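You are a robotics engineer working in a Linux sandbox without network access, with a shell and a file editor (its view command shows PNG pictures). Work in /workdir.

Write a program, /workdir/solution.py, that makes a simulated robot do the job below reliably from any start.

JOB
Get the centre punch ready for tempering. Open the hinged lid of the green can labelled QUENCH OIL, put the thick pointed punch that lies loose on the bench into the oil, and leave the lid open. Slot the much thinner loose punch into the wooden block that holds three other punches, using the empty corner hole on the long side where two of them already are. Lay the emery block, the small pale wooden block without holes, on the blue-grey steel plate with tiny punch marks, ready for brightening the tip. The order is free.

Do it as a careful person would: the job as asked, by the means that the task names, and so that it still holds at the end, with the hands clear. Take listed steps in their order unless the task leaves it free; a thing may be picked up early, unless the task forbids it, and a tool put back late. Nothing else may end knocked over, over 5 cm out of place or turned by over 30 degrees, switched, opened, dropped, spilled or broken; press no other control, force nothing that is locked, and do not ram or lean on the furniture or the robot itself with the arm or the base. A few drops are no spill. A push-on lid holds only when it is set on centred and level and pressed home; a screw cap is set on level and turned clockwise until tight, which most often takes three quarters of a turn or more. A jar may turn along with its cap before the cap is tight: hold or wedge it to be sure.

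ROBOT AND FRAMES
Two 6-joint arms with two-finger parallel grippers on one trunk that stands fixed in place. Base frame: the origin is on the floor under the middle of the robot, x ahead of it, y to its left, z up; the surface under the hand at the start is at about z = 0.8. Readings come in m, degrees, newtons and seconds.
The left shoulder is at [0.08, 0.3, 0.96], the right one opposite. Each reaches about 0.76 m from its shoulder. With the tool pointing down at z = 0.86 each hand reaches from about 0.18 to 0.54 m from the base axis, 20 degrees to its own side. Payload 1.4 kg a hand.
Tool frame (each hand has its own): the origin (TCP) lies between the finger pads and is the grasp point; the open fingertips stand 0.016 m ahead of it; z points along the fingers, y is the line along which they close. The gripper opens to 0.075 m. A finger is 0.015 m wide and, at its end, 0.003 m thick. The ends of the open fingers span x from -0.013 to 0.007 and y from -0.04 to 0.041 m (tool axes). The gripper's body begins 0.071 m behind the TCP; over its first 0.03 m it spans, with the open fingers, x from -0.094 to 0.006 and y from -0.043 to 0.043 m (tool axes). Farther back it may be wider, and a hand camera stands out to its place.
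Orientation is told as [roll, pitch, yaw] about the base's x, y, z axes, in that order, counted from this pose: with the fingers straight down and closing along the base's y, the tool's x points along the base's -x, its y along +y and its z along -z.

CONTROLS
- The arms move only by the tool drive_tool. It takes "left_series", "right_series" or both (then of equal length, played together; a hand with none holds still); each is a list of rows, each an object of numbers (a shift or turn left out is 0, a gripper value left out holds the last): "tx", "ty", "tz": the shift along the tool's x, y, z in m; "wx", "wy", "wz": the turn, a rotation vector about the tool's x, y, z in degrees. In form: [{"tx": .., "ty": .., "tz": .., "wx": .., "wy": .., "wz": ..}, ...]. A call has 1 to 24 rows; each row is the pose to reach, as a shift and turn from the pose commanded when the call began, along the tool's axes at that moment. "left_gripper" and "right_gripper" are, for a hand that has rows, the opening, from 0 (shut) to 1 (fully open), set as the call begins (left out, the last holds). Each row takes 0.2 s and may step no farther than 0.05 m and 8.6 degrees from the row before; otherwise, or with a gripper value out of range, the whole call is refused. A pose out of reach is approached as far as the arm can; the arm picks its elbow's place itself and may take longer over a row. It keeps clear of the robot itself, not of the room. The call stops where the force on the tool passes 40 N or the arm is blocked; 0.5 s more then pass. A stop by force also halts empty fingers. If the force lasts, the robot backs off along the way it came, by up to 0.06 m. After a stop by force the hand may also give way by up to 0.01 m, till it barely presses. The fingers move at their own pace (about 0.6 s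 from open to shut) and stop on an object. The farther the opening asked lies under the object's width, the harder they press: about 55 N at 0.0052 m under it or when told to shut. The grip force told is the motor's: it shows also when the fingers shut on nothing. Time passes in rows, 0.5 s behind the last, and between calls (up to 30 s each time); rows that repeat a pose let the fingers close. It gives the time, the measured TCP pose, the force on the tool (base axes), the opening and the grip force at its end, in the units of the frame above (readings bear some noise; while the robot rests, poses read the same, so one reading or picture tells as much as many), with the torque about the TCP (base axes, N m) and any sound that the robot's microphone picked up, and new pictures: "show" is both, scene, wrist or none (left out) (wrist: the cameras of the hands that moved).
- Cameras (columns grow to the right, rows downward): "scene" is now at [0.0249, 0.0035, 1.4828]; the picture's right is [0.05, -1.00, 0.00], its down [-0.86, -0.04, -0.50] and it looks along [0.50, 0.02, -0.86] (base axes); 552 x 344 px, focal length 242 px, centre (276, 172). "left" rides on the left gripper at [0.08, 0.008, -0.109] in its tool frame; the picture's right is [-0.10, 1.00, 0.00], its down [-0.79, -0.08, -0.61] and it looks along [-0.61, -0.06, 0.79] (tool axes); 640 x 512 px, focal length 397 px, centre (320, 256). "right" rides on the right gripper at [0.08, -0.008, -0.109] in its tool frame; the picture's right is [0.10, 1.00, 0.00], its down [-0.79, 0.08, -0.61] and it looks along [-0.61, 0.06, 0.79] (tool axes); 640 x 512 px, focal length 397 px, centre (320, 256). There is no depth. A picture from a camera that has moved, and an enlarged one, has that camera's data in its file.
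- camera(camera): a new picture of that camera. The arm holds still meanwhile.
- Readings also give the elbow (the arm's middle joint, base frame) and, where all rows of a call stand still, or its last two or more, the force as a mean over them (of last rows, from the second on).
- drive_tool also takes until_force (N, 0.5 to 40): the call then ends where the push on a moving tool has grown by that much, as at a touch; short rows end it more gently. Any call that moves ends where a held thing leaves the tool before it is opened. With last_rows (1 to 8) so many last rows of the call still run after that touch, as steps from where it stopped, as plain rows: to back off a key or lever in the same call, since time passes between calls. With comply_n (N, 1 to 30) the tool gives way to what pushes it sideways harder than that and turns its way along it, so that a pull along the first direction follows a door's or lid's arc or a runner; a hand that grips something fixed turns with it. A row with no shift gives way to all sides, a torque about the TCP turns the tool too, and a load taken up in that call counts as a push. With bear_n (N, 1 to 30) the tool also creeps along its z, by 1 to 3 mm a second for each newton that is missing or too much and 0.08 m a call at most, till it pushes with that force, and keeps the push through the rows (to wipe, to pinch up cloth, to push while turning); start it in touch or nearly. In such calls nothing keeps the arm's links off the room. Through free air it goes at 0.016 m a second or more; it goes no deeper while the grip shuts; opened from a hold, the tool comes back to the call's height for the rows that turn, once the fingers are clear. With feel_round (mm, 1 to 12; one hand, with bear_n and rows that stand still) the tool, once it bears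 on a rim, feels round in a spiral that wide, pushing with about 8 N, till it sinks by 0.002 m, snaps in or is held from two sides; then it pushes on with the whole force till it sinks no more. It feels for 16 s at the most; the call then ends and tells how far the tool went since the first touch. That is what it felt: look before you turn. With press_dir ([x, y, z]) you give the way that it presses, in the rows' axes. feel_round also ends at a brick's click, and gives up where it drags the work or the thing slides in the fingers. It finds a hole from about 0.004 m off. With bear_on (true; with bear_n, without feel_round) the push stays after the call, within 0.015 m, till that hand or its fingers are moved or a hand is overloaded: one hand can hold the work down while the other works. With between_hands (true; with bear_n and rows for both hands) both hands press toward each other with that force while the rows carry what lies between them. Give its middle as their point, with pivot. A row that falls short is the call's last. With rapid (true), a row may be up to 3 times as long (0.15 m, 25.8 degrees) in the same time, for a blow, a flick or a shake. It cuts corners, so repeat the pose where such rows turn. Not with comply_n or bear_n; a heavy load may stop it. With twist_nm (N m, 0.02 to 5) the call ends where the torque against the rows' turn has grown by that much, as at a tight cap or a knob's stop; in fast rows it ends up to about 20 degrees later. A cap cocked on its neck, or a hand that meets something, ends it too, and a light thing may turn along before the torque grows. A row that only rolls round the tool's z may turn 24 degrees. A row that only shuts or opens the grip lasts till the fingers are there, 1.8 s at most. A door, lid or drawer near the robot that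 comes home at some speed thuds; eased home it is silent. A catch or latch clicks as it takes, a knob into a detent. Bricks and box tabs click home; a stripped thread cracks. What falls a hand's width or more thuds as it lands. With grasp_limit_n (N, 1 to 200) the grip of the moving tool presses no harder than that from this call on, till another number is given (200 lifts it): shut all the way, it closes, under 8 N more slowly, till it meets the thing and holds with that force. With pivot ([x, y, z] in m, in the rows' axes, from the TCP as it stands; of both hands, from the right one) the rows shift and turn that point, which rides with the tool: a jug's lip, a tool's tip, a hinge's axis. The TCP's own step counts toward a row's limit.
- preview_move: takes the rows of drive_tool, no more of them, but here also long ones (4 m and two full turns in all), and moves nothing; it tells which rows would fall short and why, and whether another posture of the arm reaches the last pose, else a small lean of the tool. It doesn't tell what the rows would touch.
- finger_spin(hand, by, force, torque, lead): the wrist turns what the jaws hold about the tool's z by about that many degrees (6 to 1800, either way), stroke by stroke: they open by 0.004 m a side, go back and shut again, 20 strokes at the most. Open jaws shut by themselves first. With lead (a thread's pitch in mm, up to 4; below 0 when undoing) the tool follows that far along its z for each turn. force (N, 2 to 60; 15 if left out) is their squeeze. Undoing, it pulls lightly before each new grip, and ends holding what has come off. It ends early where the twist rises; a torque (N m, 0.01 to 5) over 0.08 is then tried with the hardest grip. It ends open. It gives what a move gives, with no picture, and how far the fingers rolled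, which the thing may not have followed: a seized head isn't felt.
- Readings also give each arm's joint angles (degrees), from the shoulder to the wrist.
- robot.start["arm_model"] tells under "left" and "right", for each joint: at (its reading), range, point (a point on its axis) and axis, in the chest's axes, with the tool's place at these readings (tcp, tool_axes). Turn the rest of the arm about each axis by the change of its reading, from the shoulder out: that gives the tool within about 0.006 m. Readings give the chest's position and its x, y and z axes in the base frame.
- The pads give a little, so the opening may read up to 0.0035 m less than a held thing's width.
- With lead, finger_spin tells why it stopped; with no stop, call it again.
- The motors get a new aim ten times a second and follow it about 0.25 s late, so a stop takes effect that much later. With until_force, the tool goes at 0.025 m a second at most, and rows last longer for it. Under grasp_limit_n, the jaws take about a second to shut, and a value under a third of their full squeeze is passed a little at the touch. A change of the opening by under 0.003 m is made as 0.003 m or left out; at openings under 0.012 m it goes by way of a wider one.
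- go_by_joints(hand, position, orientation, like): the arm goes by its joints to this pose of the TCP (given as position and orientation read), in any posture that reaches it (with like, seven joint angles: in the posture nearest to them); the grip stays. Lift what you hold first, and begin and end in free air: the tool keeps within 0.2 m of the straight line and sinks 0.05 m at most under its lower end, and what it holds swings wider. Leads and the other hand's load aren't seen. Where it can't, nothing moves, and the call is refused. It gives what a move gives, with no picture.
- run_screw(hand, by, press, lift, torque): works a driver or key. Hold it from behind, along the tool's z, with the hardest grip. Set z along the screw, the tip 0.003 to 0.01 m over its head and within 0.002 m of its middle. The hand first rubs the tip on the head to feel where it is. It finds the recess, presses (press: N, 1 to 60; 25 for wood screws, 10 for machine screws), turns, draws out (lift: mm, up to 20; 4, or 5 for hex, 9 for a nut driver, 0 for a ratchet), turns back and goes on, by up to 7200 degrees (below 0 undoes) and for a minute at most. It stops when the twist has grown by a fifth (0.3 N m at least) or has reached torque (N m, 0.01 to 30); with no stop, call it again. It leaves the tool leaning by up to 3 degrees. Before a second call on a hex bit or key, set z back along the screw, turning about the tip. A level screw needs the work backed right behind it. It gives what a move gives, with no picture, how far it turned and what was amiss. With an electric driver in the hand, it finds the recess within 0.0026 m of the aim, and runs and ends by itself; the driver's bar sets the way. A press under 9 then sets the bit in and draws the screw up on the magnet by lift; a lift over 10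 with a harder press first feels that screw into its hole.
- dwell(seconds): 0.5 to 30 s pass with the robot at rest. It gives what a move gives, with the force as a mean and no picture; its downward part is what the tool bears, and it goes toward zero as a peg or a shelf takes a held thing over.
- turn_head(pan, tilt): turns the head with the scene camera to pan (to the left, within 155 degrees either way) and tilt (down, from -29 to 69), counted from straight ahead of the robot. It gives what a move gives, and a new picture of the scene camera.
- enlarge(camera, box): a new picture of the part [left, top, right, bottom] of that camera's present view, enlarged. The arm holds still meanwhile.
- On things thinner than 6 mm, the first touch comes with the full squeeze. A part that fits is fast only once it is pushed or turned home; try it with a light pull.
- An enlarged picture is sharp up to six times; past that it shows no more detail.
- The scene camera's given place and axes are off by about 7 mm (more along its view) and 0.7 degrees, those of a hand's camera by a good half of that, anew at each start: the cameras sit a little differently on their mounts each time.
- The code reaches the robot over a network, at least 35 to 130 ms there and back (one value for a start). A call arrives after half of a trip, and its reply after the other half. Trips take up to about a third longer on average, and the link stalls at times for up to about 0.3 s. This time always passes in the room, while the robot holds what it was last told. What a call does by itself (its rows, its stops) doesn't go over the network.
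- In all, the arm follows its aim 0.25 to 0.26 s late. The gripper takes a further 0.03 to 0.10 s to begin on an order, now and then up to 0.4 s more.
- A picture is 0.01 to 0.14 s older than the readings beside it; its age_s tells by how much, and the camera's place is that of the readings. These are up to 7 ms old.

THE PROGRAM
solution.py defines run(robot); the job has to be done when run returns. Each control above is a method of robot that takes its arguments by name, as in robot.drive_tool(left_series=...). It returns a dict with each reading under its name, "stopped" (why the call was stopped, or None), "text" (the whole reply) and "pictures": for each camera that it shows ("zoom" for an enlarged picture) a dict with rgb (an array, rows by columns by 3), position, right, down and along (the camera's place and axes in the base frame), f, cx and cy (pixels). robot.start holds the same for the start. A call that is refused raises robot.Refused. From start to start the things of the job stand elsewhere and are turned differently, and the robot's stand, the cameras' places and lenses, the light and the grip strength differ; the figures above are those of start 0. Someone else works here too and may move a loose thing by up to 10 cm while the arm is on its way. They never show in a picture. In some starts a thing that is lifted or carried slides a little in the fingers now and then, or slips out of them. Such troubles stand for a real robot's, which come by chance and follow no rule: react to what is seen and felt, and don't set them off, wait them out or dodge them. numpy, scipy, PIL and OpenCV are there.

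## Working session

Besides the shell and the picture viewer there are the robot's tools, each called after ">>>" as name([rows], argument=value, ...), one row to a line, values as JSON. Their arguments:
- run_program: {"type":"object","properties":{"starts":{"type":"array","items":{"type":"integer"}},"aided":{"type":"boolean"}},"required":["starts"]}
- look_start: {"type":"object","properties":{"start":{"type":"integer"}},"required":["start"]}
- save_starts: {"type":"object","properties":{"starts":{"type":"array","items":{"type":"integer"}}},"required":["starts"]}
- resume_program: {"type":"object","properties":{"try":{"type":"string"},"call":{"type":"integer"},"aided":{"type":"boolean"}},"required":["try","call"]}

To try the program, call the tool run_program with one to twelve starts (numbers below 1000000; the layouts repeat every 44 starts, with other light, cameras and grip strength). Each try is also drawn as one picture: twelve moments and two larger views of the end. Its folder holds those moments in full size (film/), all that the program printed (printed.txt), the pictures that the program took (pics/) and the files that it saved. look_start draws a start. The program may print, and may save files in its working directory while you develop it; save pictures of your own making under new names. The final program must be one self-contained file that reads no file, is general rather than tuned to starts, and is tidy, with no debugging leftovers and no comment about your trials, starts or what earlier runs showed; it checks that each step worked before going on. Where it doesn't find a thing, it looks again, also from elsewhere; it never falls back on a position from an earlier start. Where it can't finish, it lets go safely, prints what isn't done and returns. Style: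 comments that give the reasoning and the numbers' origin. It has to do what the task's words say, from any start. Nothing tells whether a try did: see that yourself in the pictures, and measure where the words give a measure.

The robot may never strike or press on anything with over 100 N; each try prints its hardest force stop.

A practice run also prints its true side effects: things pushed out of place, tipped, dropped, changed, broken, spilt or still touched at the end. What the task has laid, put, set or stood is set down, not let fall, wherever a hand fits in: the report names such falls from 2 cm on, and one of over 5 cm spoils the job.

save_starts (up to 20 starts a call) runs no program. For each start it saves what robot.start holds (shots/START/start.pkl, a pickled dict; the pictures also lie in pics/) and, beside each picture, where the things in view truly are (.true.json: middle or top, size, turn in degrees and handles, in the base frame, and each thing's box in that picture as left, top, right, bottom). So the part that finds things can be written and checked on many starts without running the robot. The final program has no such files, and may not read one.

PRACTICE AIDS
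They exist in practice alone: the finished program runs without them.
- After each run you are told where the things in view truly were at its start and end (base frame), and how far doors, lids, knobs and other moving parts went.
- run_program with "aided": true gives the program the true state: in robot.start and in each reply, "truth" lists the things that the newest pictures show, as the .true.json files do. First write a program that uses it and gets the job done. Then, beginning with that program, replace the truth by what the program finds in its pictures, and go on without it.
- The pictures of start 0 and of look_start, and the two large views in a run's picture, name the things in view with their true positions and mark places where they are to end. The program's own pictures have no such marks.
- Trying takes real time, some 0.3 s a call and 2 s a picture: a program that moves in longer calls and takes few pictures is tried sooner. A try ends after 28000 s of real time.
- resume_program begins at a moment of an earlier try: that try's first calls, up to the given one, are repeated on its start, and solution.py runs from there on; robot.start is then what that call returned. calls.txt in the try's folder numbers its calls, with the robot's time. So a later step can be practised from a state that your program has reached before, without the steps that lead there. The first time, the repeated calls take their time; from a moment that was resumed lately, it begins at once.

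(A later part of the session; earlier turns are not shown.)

```bash
cd /workdir/dev; cat parts/p9_job.py
```

```text
# ------------------------------------------------------------------- the job

STEPS = {"emery": "the emery block laid on the steel plate",
         "thin": "the thin punch slotted into the wooden block",
         "lid": "the lid of the oil can opened",
         "thick": "the centre punch put into the oil"}
NAMES = {"emery": "emery block", "thin": "thin punch", "thick": "centre punch"}
MOST_TRIES = 9


class Job(Workplace):
    def __init__(self, robot):
        super().__init__(robot)
        self.done = set()
        self.released = set()       # things that have been lowered to their goals
        self.doubted = {}           # where things lay that a hand's camera failed to confirm

    # What the bench shows

    def search_spots(self, kind):
        """Where to look for a thing that the head can't see: at its last place, behind
        the can and the rack, then all over the bench."""
        spots = [self.things[kind].centre] if kind in self.things else []
        for name, behind in (("can", 0.13), ("can", 0.2), ("rack", 0.12)):
            foot = self.things[name].at(0, 0, BENCH_Z)
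            spots.append(foot + behind * unit((foot - self.head.position) * [1, 1, 0]))
        bench = self.things["bench"]
        return spots + [bench.at(x, y, BENCH_Z) for x in (0.3, 0.1) for y in (-0.3, -0.1, 0.1, 0.3)]

    def spot(self, view, kind, others, **options):
        """Update a thing from a view in which the others are masked; whether it was seen."""
        seen = find(self.without(view, *others), kind, work_area(self.things["bench"], kind),
                    self.things.get(kind), **options)
        if seen:
            self.things[kind] = seen
        return bool(seen)

    def locate(self, view, kind, others, **options):
        """Find a thing in the head's view, or else with the hands' cameras."""
        for look in itertools.chain([view], self.hand_views(self.search_spots(kind))):
            if self.spot(look, kind, others, **options):
                return look
        self.things.pop(kind, None)
        return None

    def ask(self, view, question, spot):
        """A question's answer from the head's view, or else from the hands' cameras."""
        for look in itertools.chain([view], self.hand_views([spot] * 2)):
            answer = question(look)
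            if answer is not None:
                return answer
        return None

    def survey(self):
        """Find everything afresh, and from that which steps are done."""
        view, things = self.overview(), self.things
        self.done = set()
        can = things["can"] = confirm(view, things["can"], 0.012) or things["can"]
        angle = self.ask(view, lambda look: lid_angle(look, can), can.centre)
        if angle is not None:
            can.detail = angle
        if can.detail > 85 * DEG:
            self.done.add("lid")
        self.spot(view, "rack", ["can"])
        rack = things["rack"]

        look = self.locate(view, "emery", ["can", "rack"])
        if look and "emery" in self.released and self.spot(look, "plate", ["can", "rack", "emery"], least_share=0.2):
            on_plate = confirm(self.without(look, "can", "rack"), things["emery"], 0.012, lift=SIZE["plate"][2])
            # It rests flat with its middle at least 0.012 m inside the plate's edges.
            if on_plate and (abs((on_plate.centre - things["plate"].centre) @ things["plate"].axes)[:2]
                             < np.array(SIZE["plate"][:2]) / 2 - 0.012).all():
                things["emery"] = replace(on_plate, kind="laid")
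                self.done.add("emery")
        else:
            self.locate(view, "plate", ["can", "rack", "emery"])

        fixed = ["can", "rack", "plate"]
        if "thin" in self.released and self.ask(view, lambda look: hole_filled(self.without(look, "can"), rack), rack.centre):
            things["thin"] = Thing("slotted", *goal_hole(rack)[:2], 0.0)
            self.done.add("thin")
        # In the oil the centre punch can't be seen; it is there if it went in and is not on the bench.
        if "thick" not in self.released:
            self.locate(view, "thick", fixed)
        elif not self.spot(view, "thick", fixed + ["thin"]):
            self.done.add("thick")
        if "thin" not in self.done:
            self.locate(view, "thin", fixed + ["thick"])
        NOTE('survey',sorted(self.done),dev_err(self))  #DEV

    # Taking and setting down

    def slide(self, arm, pos, rot, speed=0.06, **options):
        """Straight to a pose; by how much the tool ends short of it."""
        stop = arm.follow(arm.line(pos, rot), speed, **options)
        if stop:
            raise Trouble(f"the {arm.hand} hand was stopped: {stop}")
        return pos - arm.pose[0]

    def place_exactly(self, arm, pos, rot, speed=0.06):
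        self.slide(arm, pos, rot, speed)
        arm.settle(arm.solve(pos, rot)[0])

    def way_to_take(self, arm, hold):
        cost, gap, pos, rot = (part[0] for part in takes(
            arm, hold[None], self.things[hold.kind], obstacles(self.things, without=[hold.kind])))
        if not np.isfinite(cost):
            raise Trouble(f"the {NAMES[hold.kind]} lies otherwise than planned")
        return gap, pos, rot

    def recheck(self, arm, kind, view):
        """Update a thing from the hand that is about to take it. If it is gone, the
        head must look again; where that finds it unmoved, the head is trusted."""
        thing = self.things[kind]
        others = [name for name in ("can", "rack", "thick", "thin") if name != kind]
        seen = confirm(self.without(view, *others), thing, 0.006, least_share=0.25)
        share = arm.share_in_view(arm.q, np.concatenate(placed(thing)))
        NOTE('share',share)  #DEV
        if seen and share > 0.7:
            self.things[kind] = seen
        elif not seen and share > 0.45 and norm(self.doubted.get(kind, np.inf) - thing.centre) > 0.008:
            self.doubted[kind] = thing.centre
            raise Trouble(f"the {NAMES[kind]} is not where it was")

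    def take(self, arm, hold):
        kind = hold.kind
        gap, pos, rot = self.way_to_take(arm, hold)
        # Hover where the camera sees the whole thing: higher up, and to the camera's side.
        up, aside = grid([0.0, 0.02, 0.04], np.arange(0, 0.1, 0.015))
        hovers = pos + LIFT + np.outer(up, UP) + np.outer(aside, unit(rot[:, 0] * [1, 1, 0]))
        q, cost = strain(arm, hovers, np.tile(rot, (len(up), 1, 1)), gap, obstacles(self.things), 0.003)
        shares = np.array([arm.share_in_view(pose, np.concatenate(placed(self.things[kind]))) for pose in q])
        arm.grip(gap)
        self.travel(arm, q[(cost - 4 * shares + 2 * aside - 2 * up).argmin()])
        self.recheck(arm, kind, self.sight(arm))
        gap, pos, rot = self.way_to_take(arm, hold)
        self.slide(arm, pos + LIFT, rot, 0.08, opening=gap)
        # A last look with the fingertips just over the thing's height.
        self.place_exactly(arm, pos + 0.027 * UP, rot)
        before = self.things[kind].centre
        view=arm.look(); LOG.append(('near',arm.hand,pack(view),truth_now(self.robot),{k:dict(vars(t)) for k,t in self.things.items()},kind,arm.pose,arm.gap))  #DEV
        self.recheck(arm, kind, toned(hide_fingers(arm.look(), *arm.pose, arm.gap), self.things["bench"]))
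        if norm(self.things[kind].centre - before) > 0.004:
            _, pos, rot = self.way_to_take(arm, hold)
            self.place_exactly(arm, pos + 0.027 * UP, rot)
        short = self.slide(arm, pos, rot, 0.04)
        NOTE('take',kind,arm.hand,short*1e3,gap)  #DEV
        if norm(short) > 0.008:
            self.slide(arm, pos + LIFT, rot)
            raise Trouble(f"the fingers did not get down to the {NAMES[kind]}")
        arm.grip(0.0)
        arm.hold = hold
        self.dev_check(arm,'grip')  #DEV
        if not arm.holding():
            self.let_go(arm, gap)
            self.slide(arm, pos + LIFT, rot)
            raise Trouble(f"the fingers missed the {NAMES[kind]}")
        self.slide(arm, pos + LIFT, rot)

    def let_go(self, arm, opening):
        arm.grip(opening)
        arm.hold = None

    def dev_check(self,arm,tag):  #DEV
        hold=arm.hold; view=arm.look(); pos,rot=arm.pose  #DEV
        NOTE('hold',tag,arm.gap,dev_hold(self,arm,hold))  #DEV
        LOG.append(('hold',arm.hand,pack(view),truth_now(self.robot),arm.pose,hold.kind,hold.centre,hold.axes,tag,None,{k:dict(vars(t)) for k,t in self.things.items()}))  #DEV

    def check_hold(self, arm, tag):
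        if not arm.holding():
            raise Trouble(f"the {NAMES[arm.hold.kind]} slipped from the fingers")
        self.dev_check(arm,tag)  #DEV

    def find_hole(self, arm, berth):
        """Put the thin punch's end 0.012 m into the hole, and return the berth as it then is.
        If it meets the rim, the hand stays behind. A punch that has slid in the
        fingers is off along the pads, so that is the way to try next."""
        along_pads = unit(np.cross(berth.rot[:, 1], UP))
        for shift in (0, 0.011, -0.011):
            above = berth.pos + berth.entry + shift * along_pads
            if shift:
                self.place_exactly(arm, above, berth.rot)
            short = self.slide(arm, above - 0.032 * unit(berth.entry), berth.rot, 0.03)
            NOTE('enter',short*1e3,arm.force)  #DEV
            if short[2] > -0.007:
                return replace(berth, pos=berth.pos + shift * along_pads)
            self.slide(arm, above, berth.rot)
        raise Trouble("the thin punch met the hole's rim")

    def set_down(self, arm, berth):
        kind = arm.hold.kind
        self.travel(arm, arm.solve(berth.pos + berth.entry, berth.rot)[0])
        arm.settle(arm.solve(berth.pos + berth.entry, berth.rot)[0])
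        self.check_hold(arm, 'entry')
        if berth.final:
            berth = self.find_hole(arm, berth) if kind == "thin" else berth
            self.released.add(kind)
        short = self.slide(arm, berth.pos, berth.rot, 0.04)
        NOTE('put',kind,berth.final,short*1e3,arm.force,dev_hold(self,arm,arm.hold))  #DEV
        axes = berth.rot @ arm.hold.axes
        rests_as = {"emery": "laid", "thin": "slotted"}.get(kind) if berth.final else kind
        self.things[kind] = Thing(rests_as, *(berth.pos + berth.rot @ arm.hold.centre)[:2], np.arctan2(axes[1, 0], axes[0, 0]))
        if not rests_as:
            del self.things[kind]
        self.let_go(arm, SIZE[kind][1] + RELEASE_PLAY)
        self.slide(arm, berth.pos + berth.exit, berth.rot)

    def plan(self, kind, things, then=None):
        if kind not in things or (kind == "emery" and "plate" not in things):
            return Transfer(np.inf)
        return plan_transfer(self.arms.values(), kind, things, self.head.position, then)

    def move(self, kind, transfer):
        if not transfer.arm:
            raise Trouble(f"the {NAMES[kind]} is not to be found, or there is no way to move it")
        NOTE('plan',kind,transfer.arm.hand,transfer.cost,transfer.berth.final)  #DEV
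        self.take(transfer.arm, transfer.hold)
        self.check_hold(transfer.arm, 'lift')
        self.set_down(transfer.arm, transfer.berth)

    def empty_hands(self):
        """After a mishap, lay down on a free spot whatever is still held."""
        for arm in self.arms.values():
            if arm.hold and arm.holding():
                spots = free_spots(arm.hold.kind, self.things, self.head.position)
                aside = plan_aside(arm, arm.hold, spots, self.around(arm))
                if not aside.arm:
                    raise Trouble(f"no place to lay the {NAMES[arm.hold.kind]} down")
                self.set_down(arm, aside.berth)
            elif arm.hold:
                self.things.pop(arm.hold.kind, None)
                self.let_go(arm, KNOB_GAP)

    # The lid

    def open_lid(self):
        can, others = self.things["can"], obstacles(self.things, without=["can"])
        # The centre punch is first moved if the open lid would bar the way to it.
        opened = {**self.things, "can": replace(can, detail=LID_STOP)}
        if not self.plan("thick", opened).arm:
            aside = self.plan("thick", self.things, opened)
            if aside.arm:
                return self.move("thick", aside)
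        by_knob = [(*plan_lid(arm, can, others), arm) for arm in self.arms.values()]
        by_knob = [plan for plan in by_knob if plan[1][-1, 0] > 99 * DEG]
        if by_knob:
            _, rows, arm = min(by_knob, key=lambda plan: plan[0])
            return self.swing_lid(arm, rows)
        others = obstacles(self.things, without=["can", "bench"])
        cost, poses, arm = min([(*plan_rim_lift(arm, can, others), arm) for arm in self.arms.values()], key=lambda plan: plan[0])
        if not np.isfinite(cost):
            raise Trouble("no way to open the lid")
        return self.lever_lid(arm, *poses)

    def swing_lid(self, arm, rows):
        """Pinch the knob lightly, so that it can turn between the pads, and follow its arc."""
        can = self.things["can"]
        steps = np.arange(0, len(rows) - 0.9, 0.5)
        pos, rot = knob_grip(can, *(np.interp(steps, np.arange(len(rows)), column) for column in rows.T))
        arm.grip(KNOB_GAP)
        self.travel(arm, arm.solve(pos[0] - 0.04 * rot[0, :, 2], rot[0])[0])
        self.place_exactly(arm, pos[0] - 0.02 * rot[0, :, 2], rot[0])
        self.place_exactly(arm, pos[0], rot[0], 0.04)
        arm.grip(0.0, force=8)
        NOTE('knob',arm.hand,arm.gap,(arm.pose[0]-pos[0])*1e3)  #DEV
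        if abs(arm.gap - 2 * KNOB_RADIUS) < 0.004 and not arm.follow(arm.solve(pos, rot)[0][1:], 0.05):
            can.detail = LID_STOP
        NOTE('swung',arm.gap,(arm.pose[0]-pos[-1])*1e3,arm.force,dev_lid(self))  #DEV
        arm.grip(KNOB_GAP)
        pos, rot = arm.pose
        self.slide(arm, pos - 0.04 * rot[:, 2], rot)

    def lever_lid(self, arm, pos, rot):
        """Feel for the can's wall, lift the lid's edge till the fingers are over the rim, and push it open."""
        inward = unit(pos[1] - pos[0])
        arm.grip(0.0)
        self.travel(arm, arm.solve(pos[0], rot[0])[0])
        self.place_exactly(arm, pos[1] - 0.012 * inward, rot[1])
        # Aimed 6 mm into the wall, the soft arm presses with a few newtons only.
        self.slide(arm, pos[1] + 0.006 * inward, rot[1], 0.02)
        NOTE('wall',(arm.pose[0]-pos[1])@inward*1e3,arm.force)  #DEV
        pos = pos + (arm.pose[0] - pos[1]) @ inward * inward
        for _ in range(2):
            short = self.slide(arm, pos[2], rot[2], 0.03)
            NOTE('lever up',short*1e3,arm.force,dev_lid(self))  #DEV
            if short[2] < 0.01:
                break
            pos[2:5] += (short[2] - 0.008) * UP
        short = self.slide(arm, pos[3], rot[3], 0.03)
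        NOTE('lever in',short*1e3,arm.force,dev_lid(self))  #DEV
        if short @ inward > 0.006 or short[2] > 0.018:
            self.slide(arm, pos[0], rot[0])
            raise Trouble("the fingers did not get under the lid")
        if not arm.follow(arm.solve(pos, rot)[0][4:-1], 0.04):
            self.things["can"].detail = LID_STOP
        NOTE('lever end',(pos[-2]-arm.pose[0])*1e3,arm.force,dev_lid(self))  #DEV
        self.slide(arm, pos[-1], rot[-1])

    # The whole

    def next_step(self, tries):
        """The steps take turns of three tries. The open lid can stand in the way,
        so it and the centre punch wait for two turns of the others."""
        ready = [step for step in STEPS if step not in self.done and tries[step] < MOST_TRIES
                 and (step != "thick" or "lid" in self.done)]
        return min(ready, key=lambda step: tries[step] // 3 + 1.5 * (step in ("lid", "thick")), default=None)

    def work(self):
        """Look, do a step, and look again, till nothing is left to try."""
        tries = dict.fromkeys(STEPS, 0)
        for _ in range(len(STEPS) * MOST_TRIES):
            try:
                self.empty_hands()
                self.survey()
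                step = self.next_step(tries)
                if not step:
                    return
                tries[step] += 1
                if step == "lid":
                    self.open_lid()
                else:
                    self.move(step, self.plan(step, self.things))
            except Trouble as trouble:
                print("Looking again:", trouble)
                NOTE('TROUBLE',trouble)  #DEV
```

```bash
cd /workdir/dev; cat parts/p3_arm.py parts/p4_view.py parts/p5_calib.py
```

```text
# ------------------------------------------------------------------ the arms

# How far each joint gives per metre of lever under the centre punch, and the
# other things' weights as a share of its, from where the loaded arm comes to rest.
GIVE = np.array([0, 1.6, 2.0, 14.0, 8.0, 0]) * DEG
WEIGHT = {"thick": 1.0, "thin": 0.5, "emery": 0.25}


class Arm:
    """One arm. Plans are in true joint angles; the motors read a little
    differently, and friction makes each joint stop short of its command."""

    def __init__(self, robot, hand):
        self.robot, self.hand = robot, hand
        self.nominal = Chain(hand)      # the arm as the robot reckons it
        self.chain = Chain(hand)        # and as it truly stands
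        self.offset = np.zeros(6)       # true minus read joint angles
        self.sag = np.zeros(6)          # and the part of that which grows with load
        self.trim = np.zeros(6)         # and what the last look showed beyond both
        self.mount = np.zeros(6)        # how the camera sits off its nominal place
        self.drag = np.ones(6)          # the joints' friction, as a share of its usual size
        self.lead = np.zeros(6)         # which way each joint's command pulls, -1 to 1
        self.hold = None                # what the fingers carry, and how
        self.lens = View.of(robot.start["pictures"][hand])
        self.read(robot.start)
        self.aim = self.motor.copy()    # the joint angles last commanded

    def read(self, reply):
        # The pose is read more finely than the joints, so they are taken from it.
        rot = Rotation.from_euler("xyz", reply[f"{self.hand}_orientation"], degrees=True).as_matrix()
        self.motor = self.nominal.inverse(np.array(reply[f"{self.hand}_position"]), rot @ TOOL_DOWN)
        self.gap = reply[f"{self.hand}_finger_gap"]
        self.force = np.array(reply[f"{self.hand}_force"])
        return reply

    def error(self, q):
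        return self.offset + self.trim + self.sag * self.nominal.moments(q)

    @property
    def q(self):
        return self.motor + self.error(self.motor)

    @property
    def pose(self):
        return self.chain.forward(self.q)

    def solve(self, pos, rot):
        """Joint angles for tool poses, and the least angle left to a joint's limit."""
        q = self.chain.inverse(pos, rot)
        motor = q - self.error(q)
        return q, np.minimum(np.minimum(motor - Q_MIN, Q_MAX - motor).min(-1), q[..., 2] - Q_MIN[2])

    def friction(self, q):
        """How far each joint trails its command in slow motion, as measured."""
        return self.drag * (np.array([0.26, 0.22, 0.15, 0.22, 0.27, 0.33])
                            + np.array([0, 0.4, 0.45, 0, 0, 0]) * abs(self.nominal.moments(q))) * DEG

    def droop(self, q):
        """How far each joint hangs below its command under the load."""
        return GIVE * WEIGHT[self.hold.kind] * self.nominal.levers(q, self.hold.centre) if self.hold else 0.0

    def strides(self, path):
        """The steps' lengths. A row may turn 8.6 degrees for its 0.05 m, so a radian counts as 0.33 m."""
        pos, rot = self.nominal.forward(path)
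        return np.maximum(norm(np.diff(pos, axis=0)), 0.33 * Rotation.from_matrix(flip(rot[:-1]) @ rot[1:]).magnitude())

    def send(self, aims, **options):
        """Command these motor angles row by row; why it stopped, or None."""
        # Steps are split to stay under the 0.05 m and 8.6 degrees that a row may take.
        ends = np.concatenate([[self.aim], aims])
        splits = (self.strides(ends) / 0.045).astype(int) + 1
        aims = np.concatenate([np.linspace(a, b, n + 1)[1:] for a, b, n in zip(ends, ends[1:], splits)])
        for first in range(0, len(aims), 24):
            batch = aims[first:first + 24]
            origin, axes = self.nominal.forward(self.aim)
            pos, rot = self.nominal.forward(batch)
            rows = np.hstack([(pos - origin) @ axes, Rotation.from_matrix(axes.T @ rot).as_rotvec(degrees=True)])
            series = [dict(zip(("tx", "ty", "tz", "wx", "wy", "wz"), row)) for row in rows.tolist()]
            reply = self.read(self.robot.drive_tool(**{f"{self.hand}_series": series}, **options))
            self.aim = batch[-1]
            LOG.append(('send',self.hand,batch.copy(),self.motor.copy(),self.force,self.gap,reply["stopped"],reply["time"],reply["text"]))  #DEV
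            if reply["stopped"] or "out of reach" in reply["text"]:
                self.aim, self.lead = self.motor.copy(), np.zeros(6)
                return reply["stopped"] or "out of reach"
        return None

    def follow(self, path, speed=0.2, opening=None, **options):
        """Move along joint waypoints, easing in and out; why it stopped, or None."""
        path = np.concatenate([[self.motor], path - self.error(path)])
        path = np.concatenate([between(a, b, 0.004) for a, b in zip(path, path[1:])])
        length = np.r_[0, np.cumsum(self.strides(path) + 1e-9)]
        marks = [0.0]
        while marks[-1] < length[-1]:
            left = length[-1] - marks[-1]
            marks.append(marks[-1] + min(speed * 0.2, 0.004 + marks[-1], 0.0015 + 0.45 * left))
        rows = np.stack([np.interp(marks, length, column) for column in path.T], 1)
        # Lead each joint by its friction, in the direction it is going.
        aims = []
        for before, row in zip(rows, rows[1:]):
            self.lead = np.clip(self.lead + np.clip((row - before) / (0.1 * DEG), -1, 1), -1, 1)
            aims.append(row + self.lead * self.friction(row) + self.droop(row))
        if opening is not None:
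            options[f"{self.hand}_gripper"] = opening / FULL_GAP
        stop = self.send(np.array(aims), **options)
        LOG.append(('follow',self.hand,rows[-1].copy(),self.motor.copy(),self.lead.copy(),self.aim.copy(),speed,stop))  #DEV
        return stop

    def learn_drag(self):
        """After a move through free air, what the joints trail by is their friction."""
        seen = self.drag * self.lead * (self.aim - self.motor) / self.friction(self.motor)
        self.drag = np.clip(self.drag + 0.2 * (abs(self.lead) == 1) * (seen - self.drag), 0.4, 2.2)

    def settle(self, q):
        """Take out what is left of a miss; a joint that turns back must first undo its lead."""
        for _ in range(3):
            miss = q - self.q
            LOG.append(('settle',self.hand,_,miss.copy(),self.chain.forward(q)[0]-self.pose[0]))  #DEV
            if norm(self.chain.forward(q)[0] - self.pose[0]) < 0.0015:
                return
            worth = abs(miss) * JOINT_LEVER > 0.0005
            lead = np.where(worth, np.sign(miss), self.lead)
            step = worth * miss + (lead - self.lead) * self.friction(self.motor)
            self.lead = lead
            self.send(self.aim + np.array([0.4, 0.7, 0.9, 1, 1])[:, None] * np.clip(step, -3 * DEG, 3 * DEG))

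    def line(self, pos, rot):
        """Joint waypoints that take the tool straight to a pose."""
        start, axes = self.pose
        share = np.linspace(0, 1, int(norm(pos - start) / 0.01) + 2)[1:, None]
        swing = Rotation.from_matrix(axes.T @ rot).as_rotvec()
        q, slack = self.solve(start + share * (pos - start), axes @ Rotation.from_rotvec(share * swing).as_matrix())
        if slack.min() < -1.5 * DEG:
            raise Trouble(f"out of the {self.hand} arm's reach")
        return q

    def resync(self):
        """After a stop the commanded pose is not known; set it outright."""
        pos, rot = self.nominal.forward(self.motor)
        like = np.insert(self.motor / DEG, 2, 0.0)
        try:
            reply = self.robot.go_by_joints(
                hand=self.hand, position=pos.tolist(), like=like.tolist(),
                orientation=Rotation.from_matrix(rot @ TOOL_DOWN).as_euler("xyz", degrees=True).tolist())
        except self.robot.Refused:
            return
        self.aim, self.lead = self.motor.copy(), np.zeros(6)
        self.read(reply)

    def grip(self, opening, force=200):
        """Set the fingers with the arm standing still."""
        self.send(np.array([self.aim]), grasp_limit_n=force, **{f"{self.hand}_gripper": opening / FULL_GAP})

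    def holding(self):
        """Whether the shut fingers stand at the load's width; the pads give up to 0.0035 m."""
        return -0.005 < self.gap - SIZE[self.hold.kind][1] < 0.003

    def look(self):
        """The hand camera's view, placed by the calibration."""
        view = View.of(self.robot.camera(camera=self.hand)["pictures"][self.hand])
        # The camera's given pose is the newest reading of the arm.
        at, axes = camera_mount(self.chain.side)
        rot = view.axes @ axes.T
        self.motor = self.nominal.inverse(view.position - rot @ at, rot)
        return self.placed(view)

    def placed(self, view):
        position, axes = camera_pose(self.chain, self.q, self.mount)
        return replace(view, position=position, axes=axes)

    def share_in_view(self, q, points):
        """The share of the points that the camera would see, above the gripper's body."""
        position, axes = camera_pose(self.chain, q, self.mount)
        pixels = replace(self.lens, position=position, axes=axes).project(points)
        return ((pixels > 5) & (pixels < 2 * self.lens.centre * [1, 0.8])).all(-1).mean()

    def align(self, view, pixels, points):
        """Trim the joint angles so that the camera sees these points at these pixels."""
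        def misfit(trim):
            self.trim = trim
            return np.r_[(self.placed(view).project(points) - pixels).ravel(), trim / (0.2 * DEG)]
        self.trim = least_squares(misfit, np.zeros(6), loss="soft_l1", x_scale=DEG).x


def camera_mount(side):
    """Place and axes of a hand's camera in tool axes, as robot.start gives them."""
    return (np.array([0.08, 0.0078 * side, -0.109]),
            turn(2, -174.41 * DEG * side) @ turn(1, 37.74 * DEG) @ turn(2, -90 * DEG))


def camera_pose(chain, q, mount):
    at, axes = camera_mount(chain.side)
    pos, rot = chain.forward(q)
    return pos + apply(rot, at + mount[:3]), rot @ axes @ Rotation.from_rotvec(mount[3:]).as_matrix()


# --------------------------------------------------------------------- views

@dataclass
class View:
    """A picture with its camera: `axes` has the columns right, down and along."""
    rgb: np.ndarray
    valid: np.ndarray
    position: np.ndarray
    axes: np.ndarray
    f: float
    centre: np.ndarray

    @classmethod
    def of(cls, picture):
        axes = np.stack([picture["right"], picture["down"], picture["along"]], 1)
        rgb = np.asarray(picture["rgb"])
        # The given centre counts from the picture's corner, half a pixel before pixel 0.
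        return cls(rgb, np.ones(rgb.shape[:2], bool), np.array(picture["position"], float),
                   Rotation.from_matrix(axes).as_matrix(), picture["f"],
                   np.array([picture["cx"], picture["cy"]]) - 0.5)

    def project(self, points):
        local = (points - self.position) @ self.axes
        return self.centre + self.f * local[..., :2] / np.maximum(local[..., 2:], 1e-3)

    def rays(self, pixels):
        flat = (np.asarray(pixels) - self.centre) / self.f
        return np.concatenate([flat, np.ones_like(flat[..., :1])], -1) @ self.axes.T

    def on_level(self, pixels, z):
        rays = self.rays(pixels)
        return self.position + rays * ((z - self.position[2]) / rays[..., 2:])

    def nudged(self, change):
        """The camera shifted and turned a little, in its own axes."""
        return replace(self, position=self.position + self.axes @ change[:3],
                       axes=self.axes @ Rotation.from_rotvec(change[3:6]).as_matrix())


def stitch(tiles, whole):
    """Enlargements from one camera pose, as one large view exposed like the whole picture."""
    views = [View.of(tile) for tile in tiles]
    for v in views:
        spots = np.stack(grid(*(np.arange(8, n - 8, 8) for n in v.valid.shape[::-1])), 1)
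        there = sample(whole.rgb, whole.project(whole.position + v.rays(spots)))
        gain = np.median((there + 1.0) / (sample(blur(v.rgb, 2), spots) + 1.0), 0)
        v.rgb = np.clip(v.rgb * gain, 0, 255).astype(np.uint8)
    first = views[0]
    size = np.array(first.rgb.shape[1::-1])
    low = np.min([-v.centre * first.f / v.f for v in views], 0)
    width, height = np.max([(size - v.centre) * first.f / v.f - low for v in views], 0).astype(int)
    rgb, valid = np.zeros((height, width, 3), np.uint8), np.zeros((height, width), bool)
    for v in views:
        scale = first.f / v.f
        shift = np.c_[scale * np.eye(2), -v.centre * scale - low]
        inside = cv2.warpAffine(np.full(v.valid.shape, 255, np.uint8), shift, (width, height)) == 255
        rgb[inside] = cv2.warpAffine(v.rgb, shift, (width, height), flags=cv2.INTER_CUBIC,
                                     borderMode=cv2.BORDER_REPLICATE)[inside]
        valid |= inside
    return View(rgb, valid, first.position, first.axes, first.f, -low)


def sample(image, pixels):
    """The image at these pixels, interpolated; zero outside."""
    flat = np.clip(pixels, -10, 30000).astype(np.float32).reshape(-1, 2)
    padded = np.pad(flat, ((0, -len(flat) % 1024), (0, 0))).reshape(-1, 1024, 2)
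    values = cv2.remap(image, padded, None, cv2.INTER_LINEAR).reshape((-1,) + image.shape[2:])
    return values[:len(flat)].reshape(pixels.shape[:-1] + image.shape[2:])


def blur(image, sigma):
    return cv2.GaussianBlur(image, (0, 0), sigma)


# The part of the bench that the arms can reach, as x and y ranges.
WORKSPACE = np.array([(0.2, 0.9), (-0.55, 0.7)])


class Plan:
    """A view redrawn as seen from straight above, true to scale at the level z.
    Rows run along the base's x, columns along its y."""

    def __init__(self, view, z, cell, area=WORKSPACE):
        self.cell, self.origin = cell, np.array(area)[:, 0]
        xs, ys = (np.arange(low, high, cell) for low, high in area)
        self.points = np.stack(np.broadcast_arrays(xs[:, None], ys[None, :], z), -1)
        self.pixels = view.project(self.points)
        # Smooth first where several pixels fall into one cell.
        shrink = view.f * cell / max(norm(self.points.mean((0, 1)) - view.position), 0.1)
        rgb = view.rgb.astype(np.float32)
        self.rgb = sample(blur(rgb, 0.35 * shrink) if shrink > 1.5 else rgb, self.pixels)
        self.valid = sample(view.valid.astype(np.float32), self.pixels) > 0.99

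    def texture(self):
        """The specks and blotches alone, free of lighting."""
        grey, weight = np.log(self.rgb.mean(-1) + 10), self.valid.astype(np.float32)
        fine, coarse = (blur(grey * weight, s) / (blur(weight, s) + 1e-6) for s in (1, 6))
        return np.clip(fine - coarse, -0.15, 0.15) * weight


def hide_fingers(view, pos, rot, gap):
    """Mark the hand itself, at the given tool pose, as not to be looked at."""
    mask = np.ones(view.valid.shape, np.uint8)
    rail = BODY[:16, :3] + [0.013, 0, 0.013]
    for part in np.split(finger_points(gap), 2) + [rail * [1, 2.5, 1]]:
        outline = cv2.convexHull(view.project(pos + part @ rot.T).astype(np.int32))
        cv2.fillConvexPoly(mask, outline, 0)
        cv2.polylines(mask, [outline], True, 0, 31)
    return replace(view, valid=view.valid & (mask > 0))


def bench_matches(view, chart, searches):
    """Pixels of a hand's picture and the spots on the chart that they show.

    Patches of bench are compared from above. Each search is a range and a
    patch radius in cells, and begins from the camera pose that the last found.
    """
    change, reference = np.zeros(6), chart.texture()
    area = np.stack([chart.origin, chart.origin + (np.array(reference.shape) - 0.5) * chart.cell], 1)
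    for reach, radius in searches:
        moved = view.nudged(change)
        plan = Plan(moved, BENCH_Z, chart.cell, area)
        # Far away the view is too flat to match.
        plan.valid &= norm(plan.points - moved.position) < min(0.55, 3.3 * (moved.position[2] - BENCH_Z))
        texture = plan.texture()
        whole = cv2.erode((plan.valid & chart.valid).astype(np.uint8), np.ones((2 * radius + 1,) * 2, np.uint8))
        border = reach + radius
        spots = np.argwhere(whole[border:-border:radius, border:-border:radius]) * radius + border
        pixels, points = [], []
        for i, j in spots[::len(spots) // 300 + 1]:
            score = cv2.matchTemplate(reference[i - border:i + border + 1, j - border:j + border + 1],
                                      texture[i - radius:i + radius + 1, j - radius:j + radius + 1],
                                      cv2.TM_CCOEFF_NORMED)
            _, best, _, (b, a) = cv2.minMaxLoc(score)
            if best > 0.45 and 0 < min(a, b) and max(a, b) < 2 * reach:
                fine = [(low - high) / (2 * (low + high - 2 * best) - 1e-9) for low, high in
                        ((score[a - 1, b], score[a + 1, b]), (score[a, b - 1], score[a, b + 1]))]
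                pixels.append(plan.pixels[i, j])
                points.append(plan.points[i, j] + chart.cell * np.array([a + fine[0] - reach, b + fine[1] - reach, 0]))
        if len(points) < 12:
            return None
        pixels, points = np.array(pixels), np.array(points)
        _, agree = cv2.findHomography(pixels, points[:, :2] * 1000, cv2.RANSAC, 1.5)
        if agree is None or agree.sum() < 12:
            return None
        pixels, points = pixels[agree.ravel() > 0], points[agree.ravel() > 0]
        change = least_squares(lambda c: np.r_[(view.nudged(c).project(points) - pixels).ravel(),
                                               c[:3] / 0.01, c[3:] / 0.1], change, loss="soft_l1").x
    miss = norm(view.nudged(change).project(points) - pixels)
    good = miss < 2.0
    return (pixels[good], points[good], change) if good.sum() >= 12 and np.median(miss) < 1.0 else None


# --------------------------------------------------------------- calibration

@dataclass
class Sighting:
    """Spots of bench in a hand's picture (as tangents from the camera's axis)
    and in the head camera's chart (as pixels), with the motor angles."""
    hand: str
    motor: np.ndarray
    tangents: np.ndarray
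    chart_pixels: np.ndarray


# An arm's errors, as usual value and spread: its camera's mount (as stated),
# its base's stance, the joints' offsets and their sag under load (as measured).
ARM_ERRORS = np.array([[0] * 6 + [0, 0, 0, 0, -0.9 * DEG, 0] + [0] * 6 + [0, 0.4 * DEG, 1.8 * DEG, 1.6 * DEG, 4 * DEG, 0],
                       [0.003] * 3 + [0.3 * DEG] * 3 + [0.004, 0.004, 0.003, 0.4 * DEG, 0.4 * DEG, 0]
                       + [4 * DEG] * 6 + [0, 0.4 * DEG, 0.6 * DEG, 1.2 * DEG, 3 * DEG, 0]])
HEAD_SPREAD = np.array([0.006] * 3 + [0.6 * DEG] * 3)
# Beyond these a sighting may be off by this much in each joint, and a spot by 0.7 px.
STRAY, SPOT_SPREAD = 0.1 * DEG, 0.7 / 397


def calibrate(chart, arms, sightings):
    """Fit the arms' errors to the sightings, and return the head camera's.
    Each unknown is counted in its own spread, which makes it its own misfit."""
    groups = {}
    for hand in HANDS:
        own = [s for s in sightings if s.hand == hand]
        if own:
            motor = np.array([s.motor for s in own])
            groups[hand] = (motor, Chain(hand).moments(motor), np.array([s.tangents for s in own]),
                            np.array([s.chart_pixels for s in own]))
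    cuts = np.cumsum([6] + [24 + 6 * len(group[0]) for group in groups.values()])

    def per_arm(x):
        for hand, part in zip(groups, np.split(x, cuts)[1:]):
            mount, stance, offset, sag = np.split(ARM_ERRORS[0] + ARM_ERRORS[1] * part[:24], 4)
            yield hand, mount, Chain(hand, stance), offset, sag, STRAY * part[24:].reshape(-1, 6)

    def misfit(x):
        head, out = chart.nudged(HEAD_SPREAD * x[:6]), [x]
        for hand, mount, chain, offset, sag, stray in per_arm(x):
            motor, moments, tangents, chart_pixels = groups[hand]
            position, axes = camera_pose(chain, motor + offset + sag * moments + stray, mount)
            local = (head.on_level(chart_pixels, BENCH_Z) - position[:, None]) @ axes
            out.append((local[..., :2] / local[..., 2:] - tangents).ravel() / SPOT_SPREAD)
        return np.concatenate(out)

    # First plainly, then so that a false sighting cannot pull the rest along.
    x = least_squares(misfit, np.zeros(cuts[-1]), max_nfev=8).x
    x = least_squares(misfit, x, loss="cauchy", f_scale=3, max_nfev=8).x
    for hand, *errors, _ in per_arm(x):
        arm = arms[hand]
        arm.mount, arm.chain, arm.offset, arm.sag = errors
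    LOG.append(('calib',x.copy(),cuts,list(groups)))  #DEV
    return HEAD_SPREAD * x[:6]


def viewpoints(arm, shapes, room, centre, spread, seed):
    """Poses, `room` clear of everything, from which the hand's camera looks
    down on the bench within `spread` (x, y) of `centre`."""
    rng = np.random.default_rng(seed)
    n = 4000
    rot = tool_axes(rng.uniform(-2.3, 2.3, n), rng.uniform(-0.5, 1.3, n), rng.uniform(-0.5, 0.5, n))
    # The fingers hide the picture's lower part; the free part's middle is 19 degrees off the tool's z.
    gaze = apply(rot, [-0.33, 0, 0.94])
    spot = np.c_[centre[:2] + spread * rng.uniform(-1, 1, (n, 2)), np.full(n, BENCH_Z)]
    pos = spot - rng.uniform(0.22, 0.45, (n, 1)) * gaze - apply(rot, [0.08, 0, -0.109])
    q, slack = arm.solve(pos, rot)
    # The arm keeps to its own side of the trunk.
    q = q[(slack > 8 * DEG) & (gaze[:, 2] < -0.55) & (q[:, 0] < 50 * DEG) & (q[:, 2] < 135 * DEG)]
    return q[clearance(arm.chain, q, FULL_GAP, shapes) > room]


def tour(start, poses, count):
    """So many of the poses, as unlike as may be, in a short order."""
    chosen = [start]
    for _ in range(min(count, len(poses))):
        chosen.append(poses[norm(poses[:, None] - chosen).min(1).argmax()])
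    ordered = [chosen.pop(0)]
    while chosen:
        ordered.append(chosen.pop(int(np.argmin(norm((np.array(chosen) - ordered[-1]) * JOINT_LEVER)))))
    return ordered[1:]


def lookout(arms, spot, things, used):
    """The arm and pose with the best free view of a spot, away from the camera places used."""
    shapes, options = obstacles(things), []
    tall = [shape for thing in things.values() if thing.kind in ("can", "rack") for shape in solids(thing)]
    targets = spot + ring(0.04, 0.005)[::3]
    for arm in arms:
        q = viewpoints(arm, shapes, 0.03, spot, 0.0, len(used))[:400]
        eye = camera_pose(arm.chain, q, arm.mount)[0]
        lines = targets[:, None] + np.linspace(0.05, 1, 16)[:, None] * (eye[:, None, None] - targets[:, None])
        blocked = np.min([shape(lines).min(-1) for shape in tall], 0) < 0
        cost = 4 * blocked.mean(1) + 2 * norm(eye - spot) - unit(eye - spot)[:, 2] + norm((q - arm.q) * JOINT_LEVER)
        for place in used:
            cost += 2 * ramp(norm(eye - place), 0.15, 0.0)
        options += [(c, arm, pose) for c, pose in zip(cost, q)]
    if not options:
        raise Trouble("no hand can look there")
    return min(options, key=lambda option: option[0])[1:]
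```

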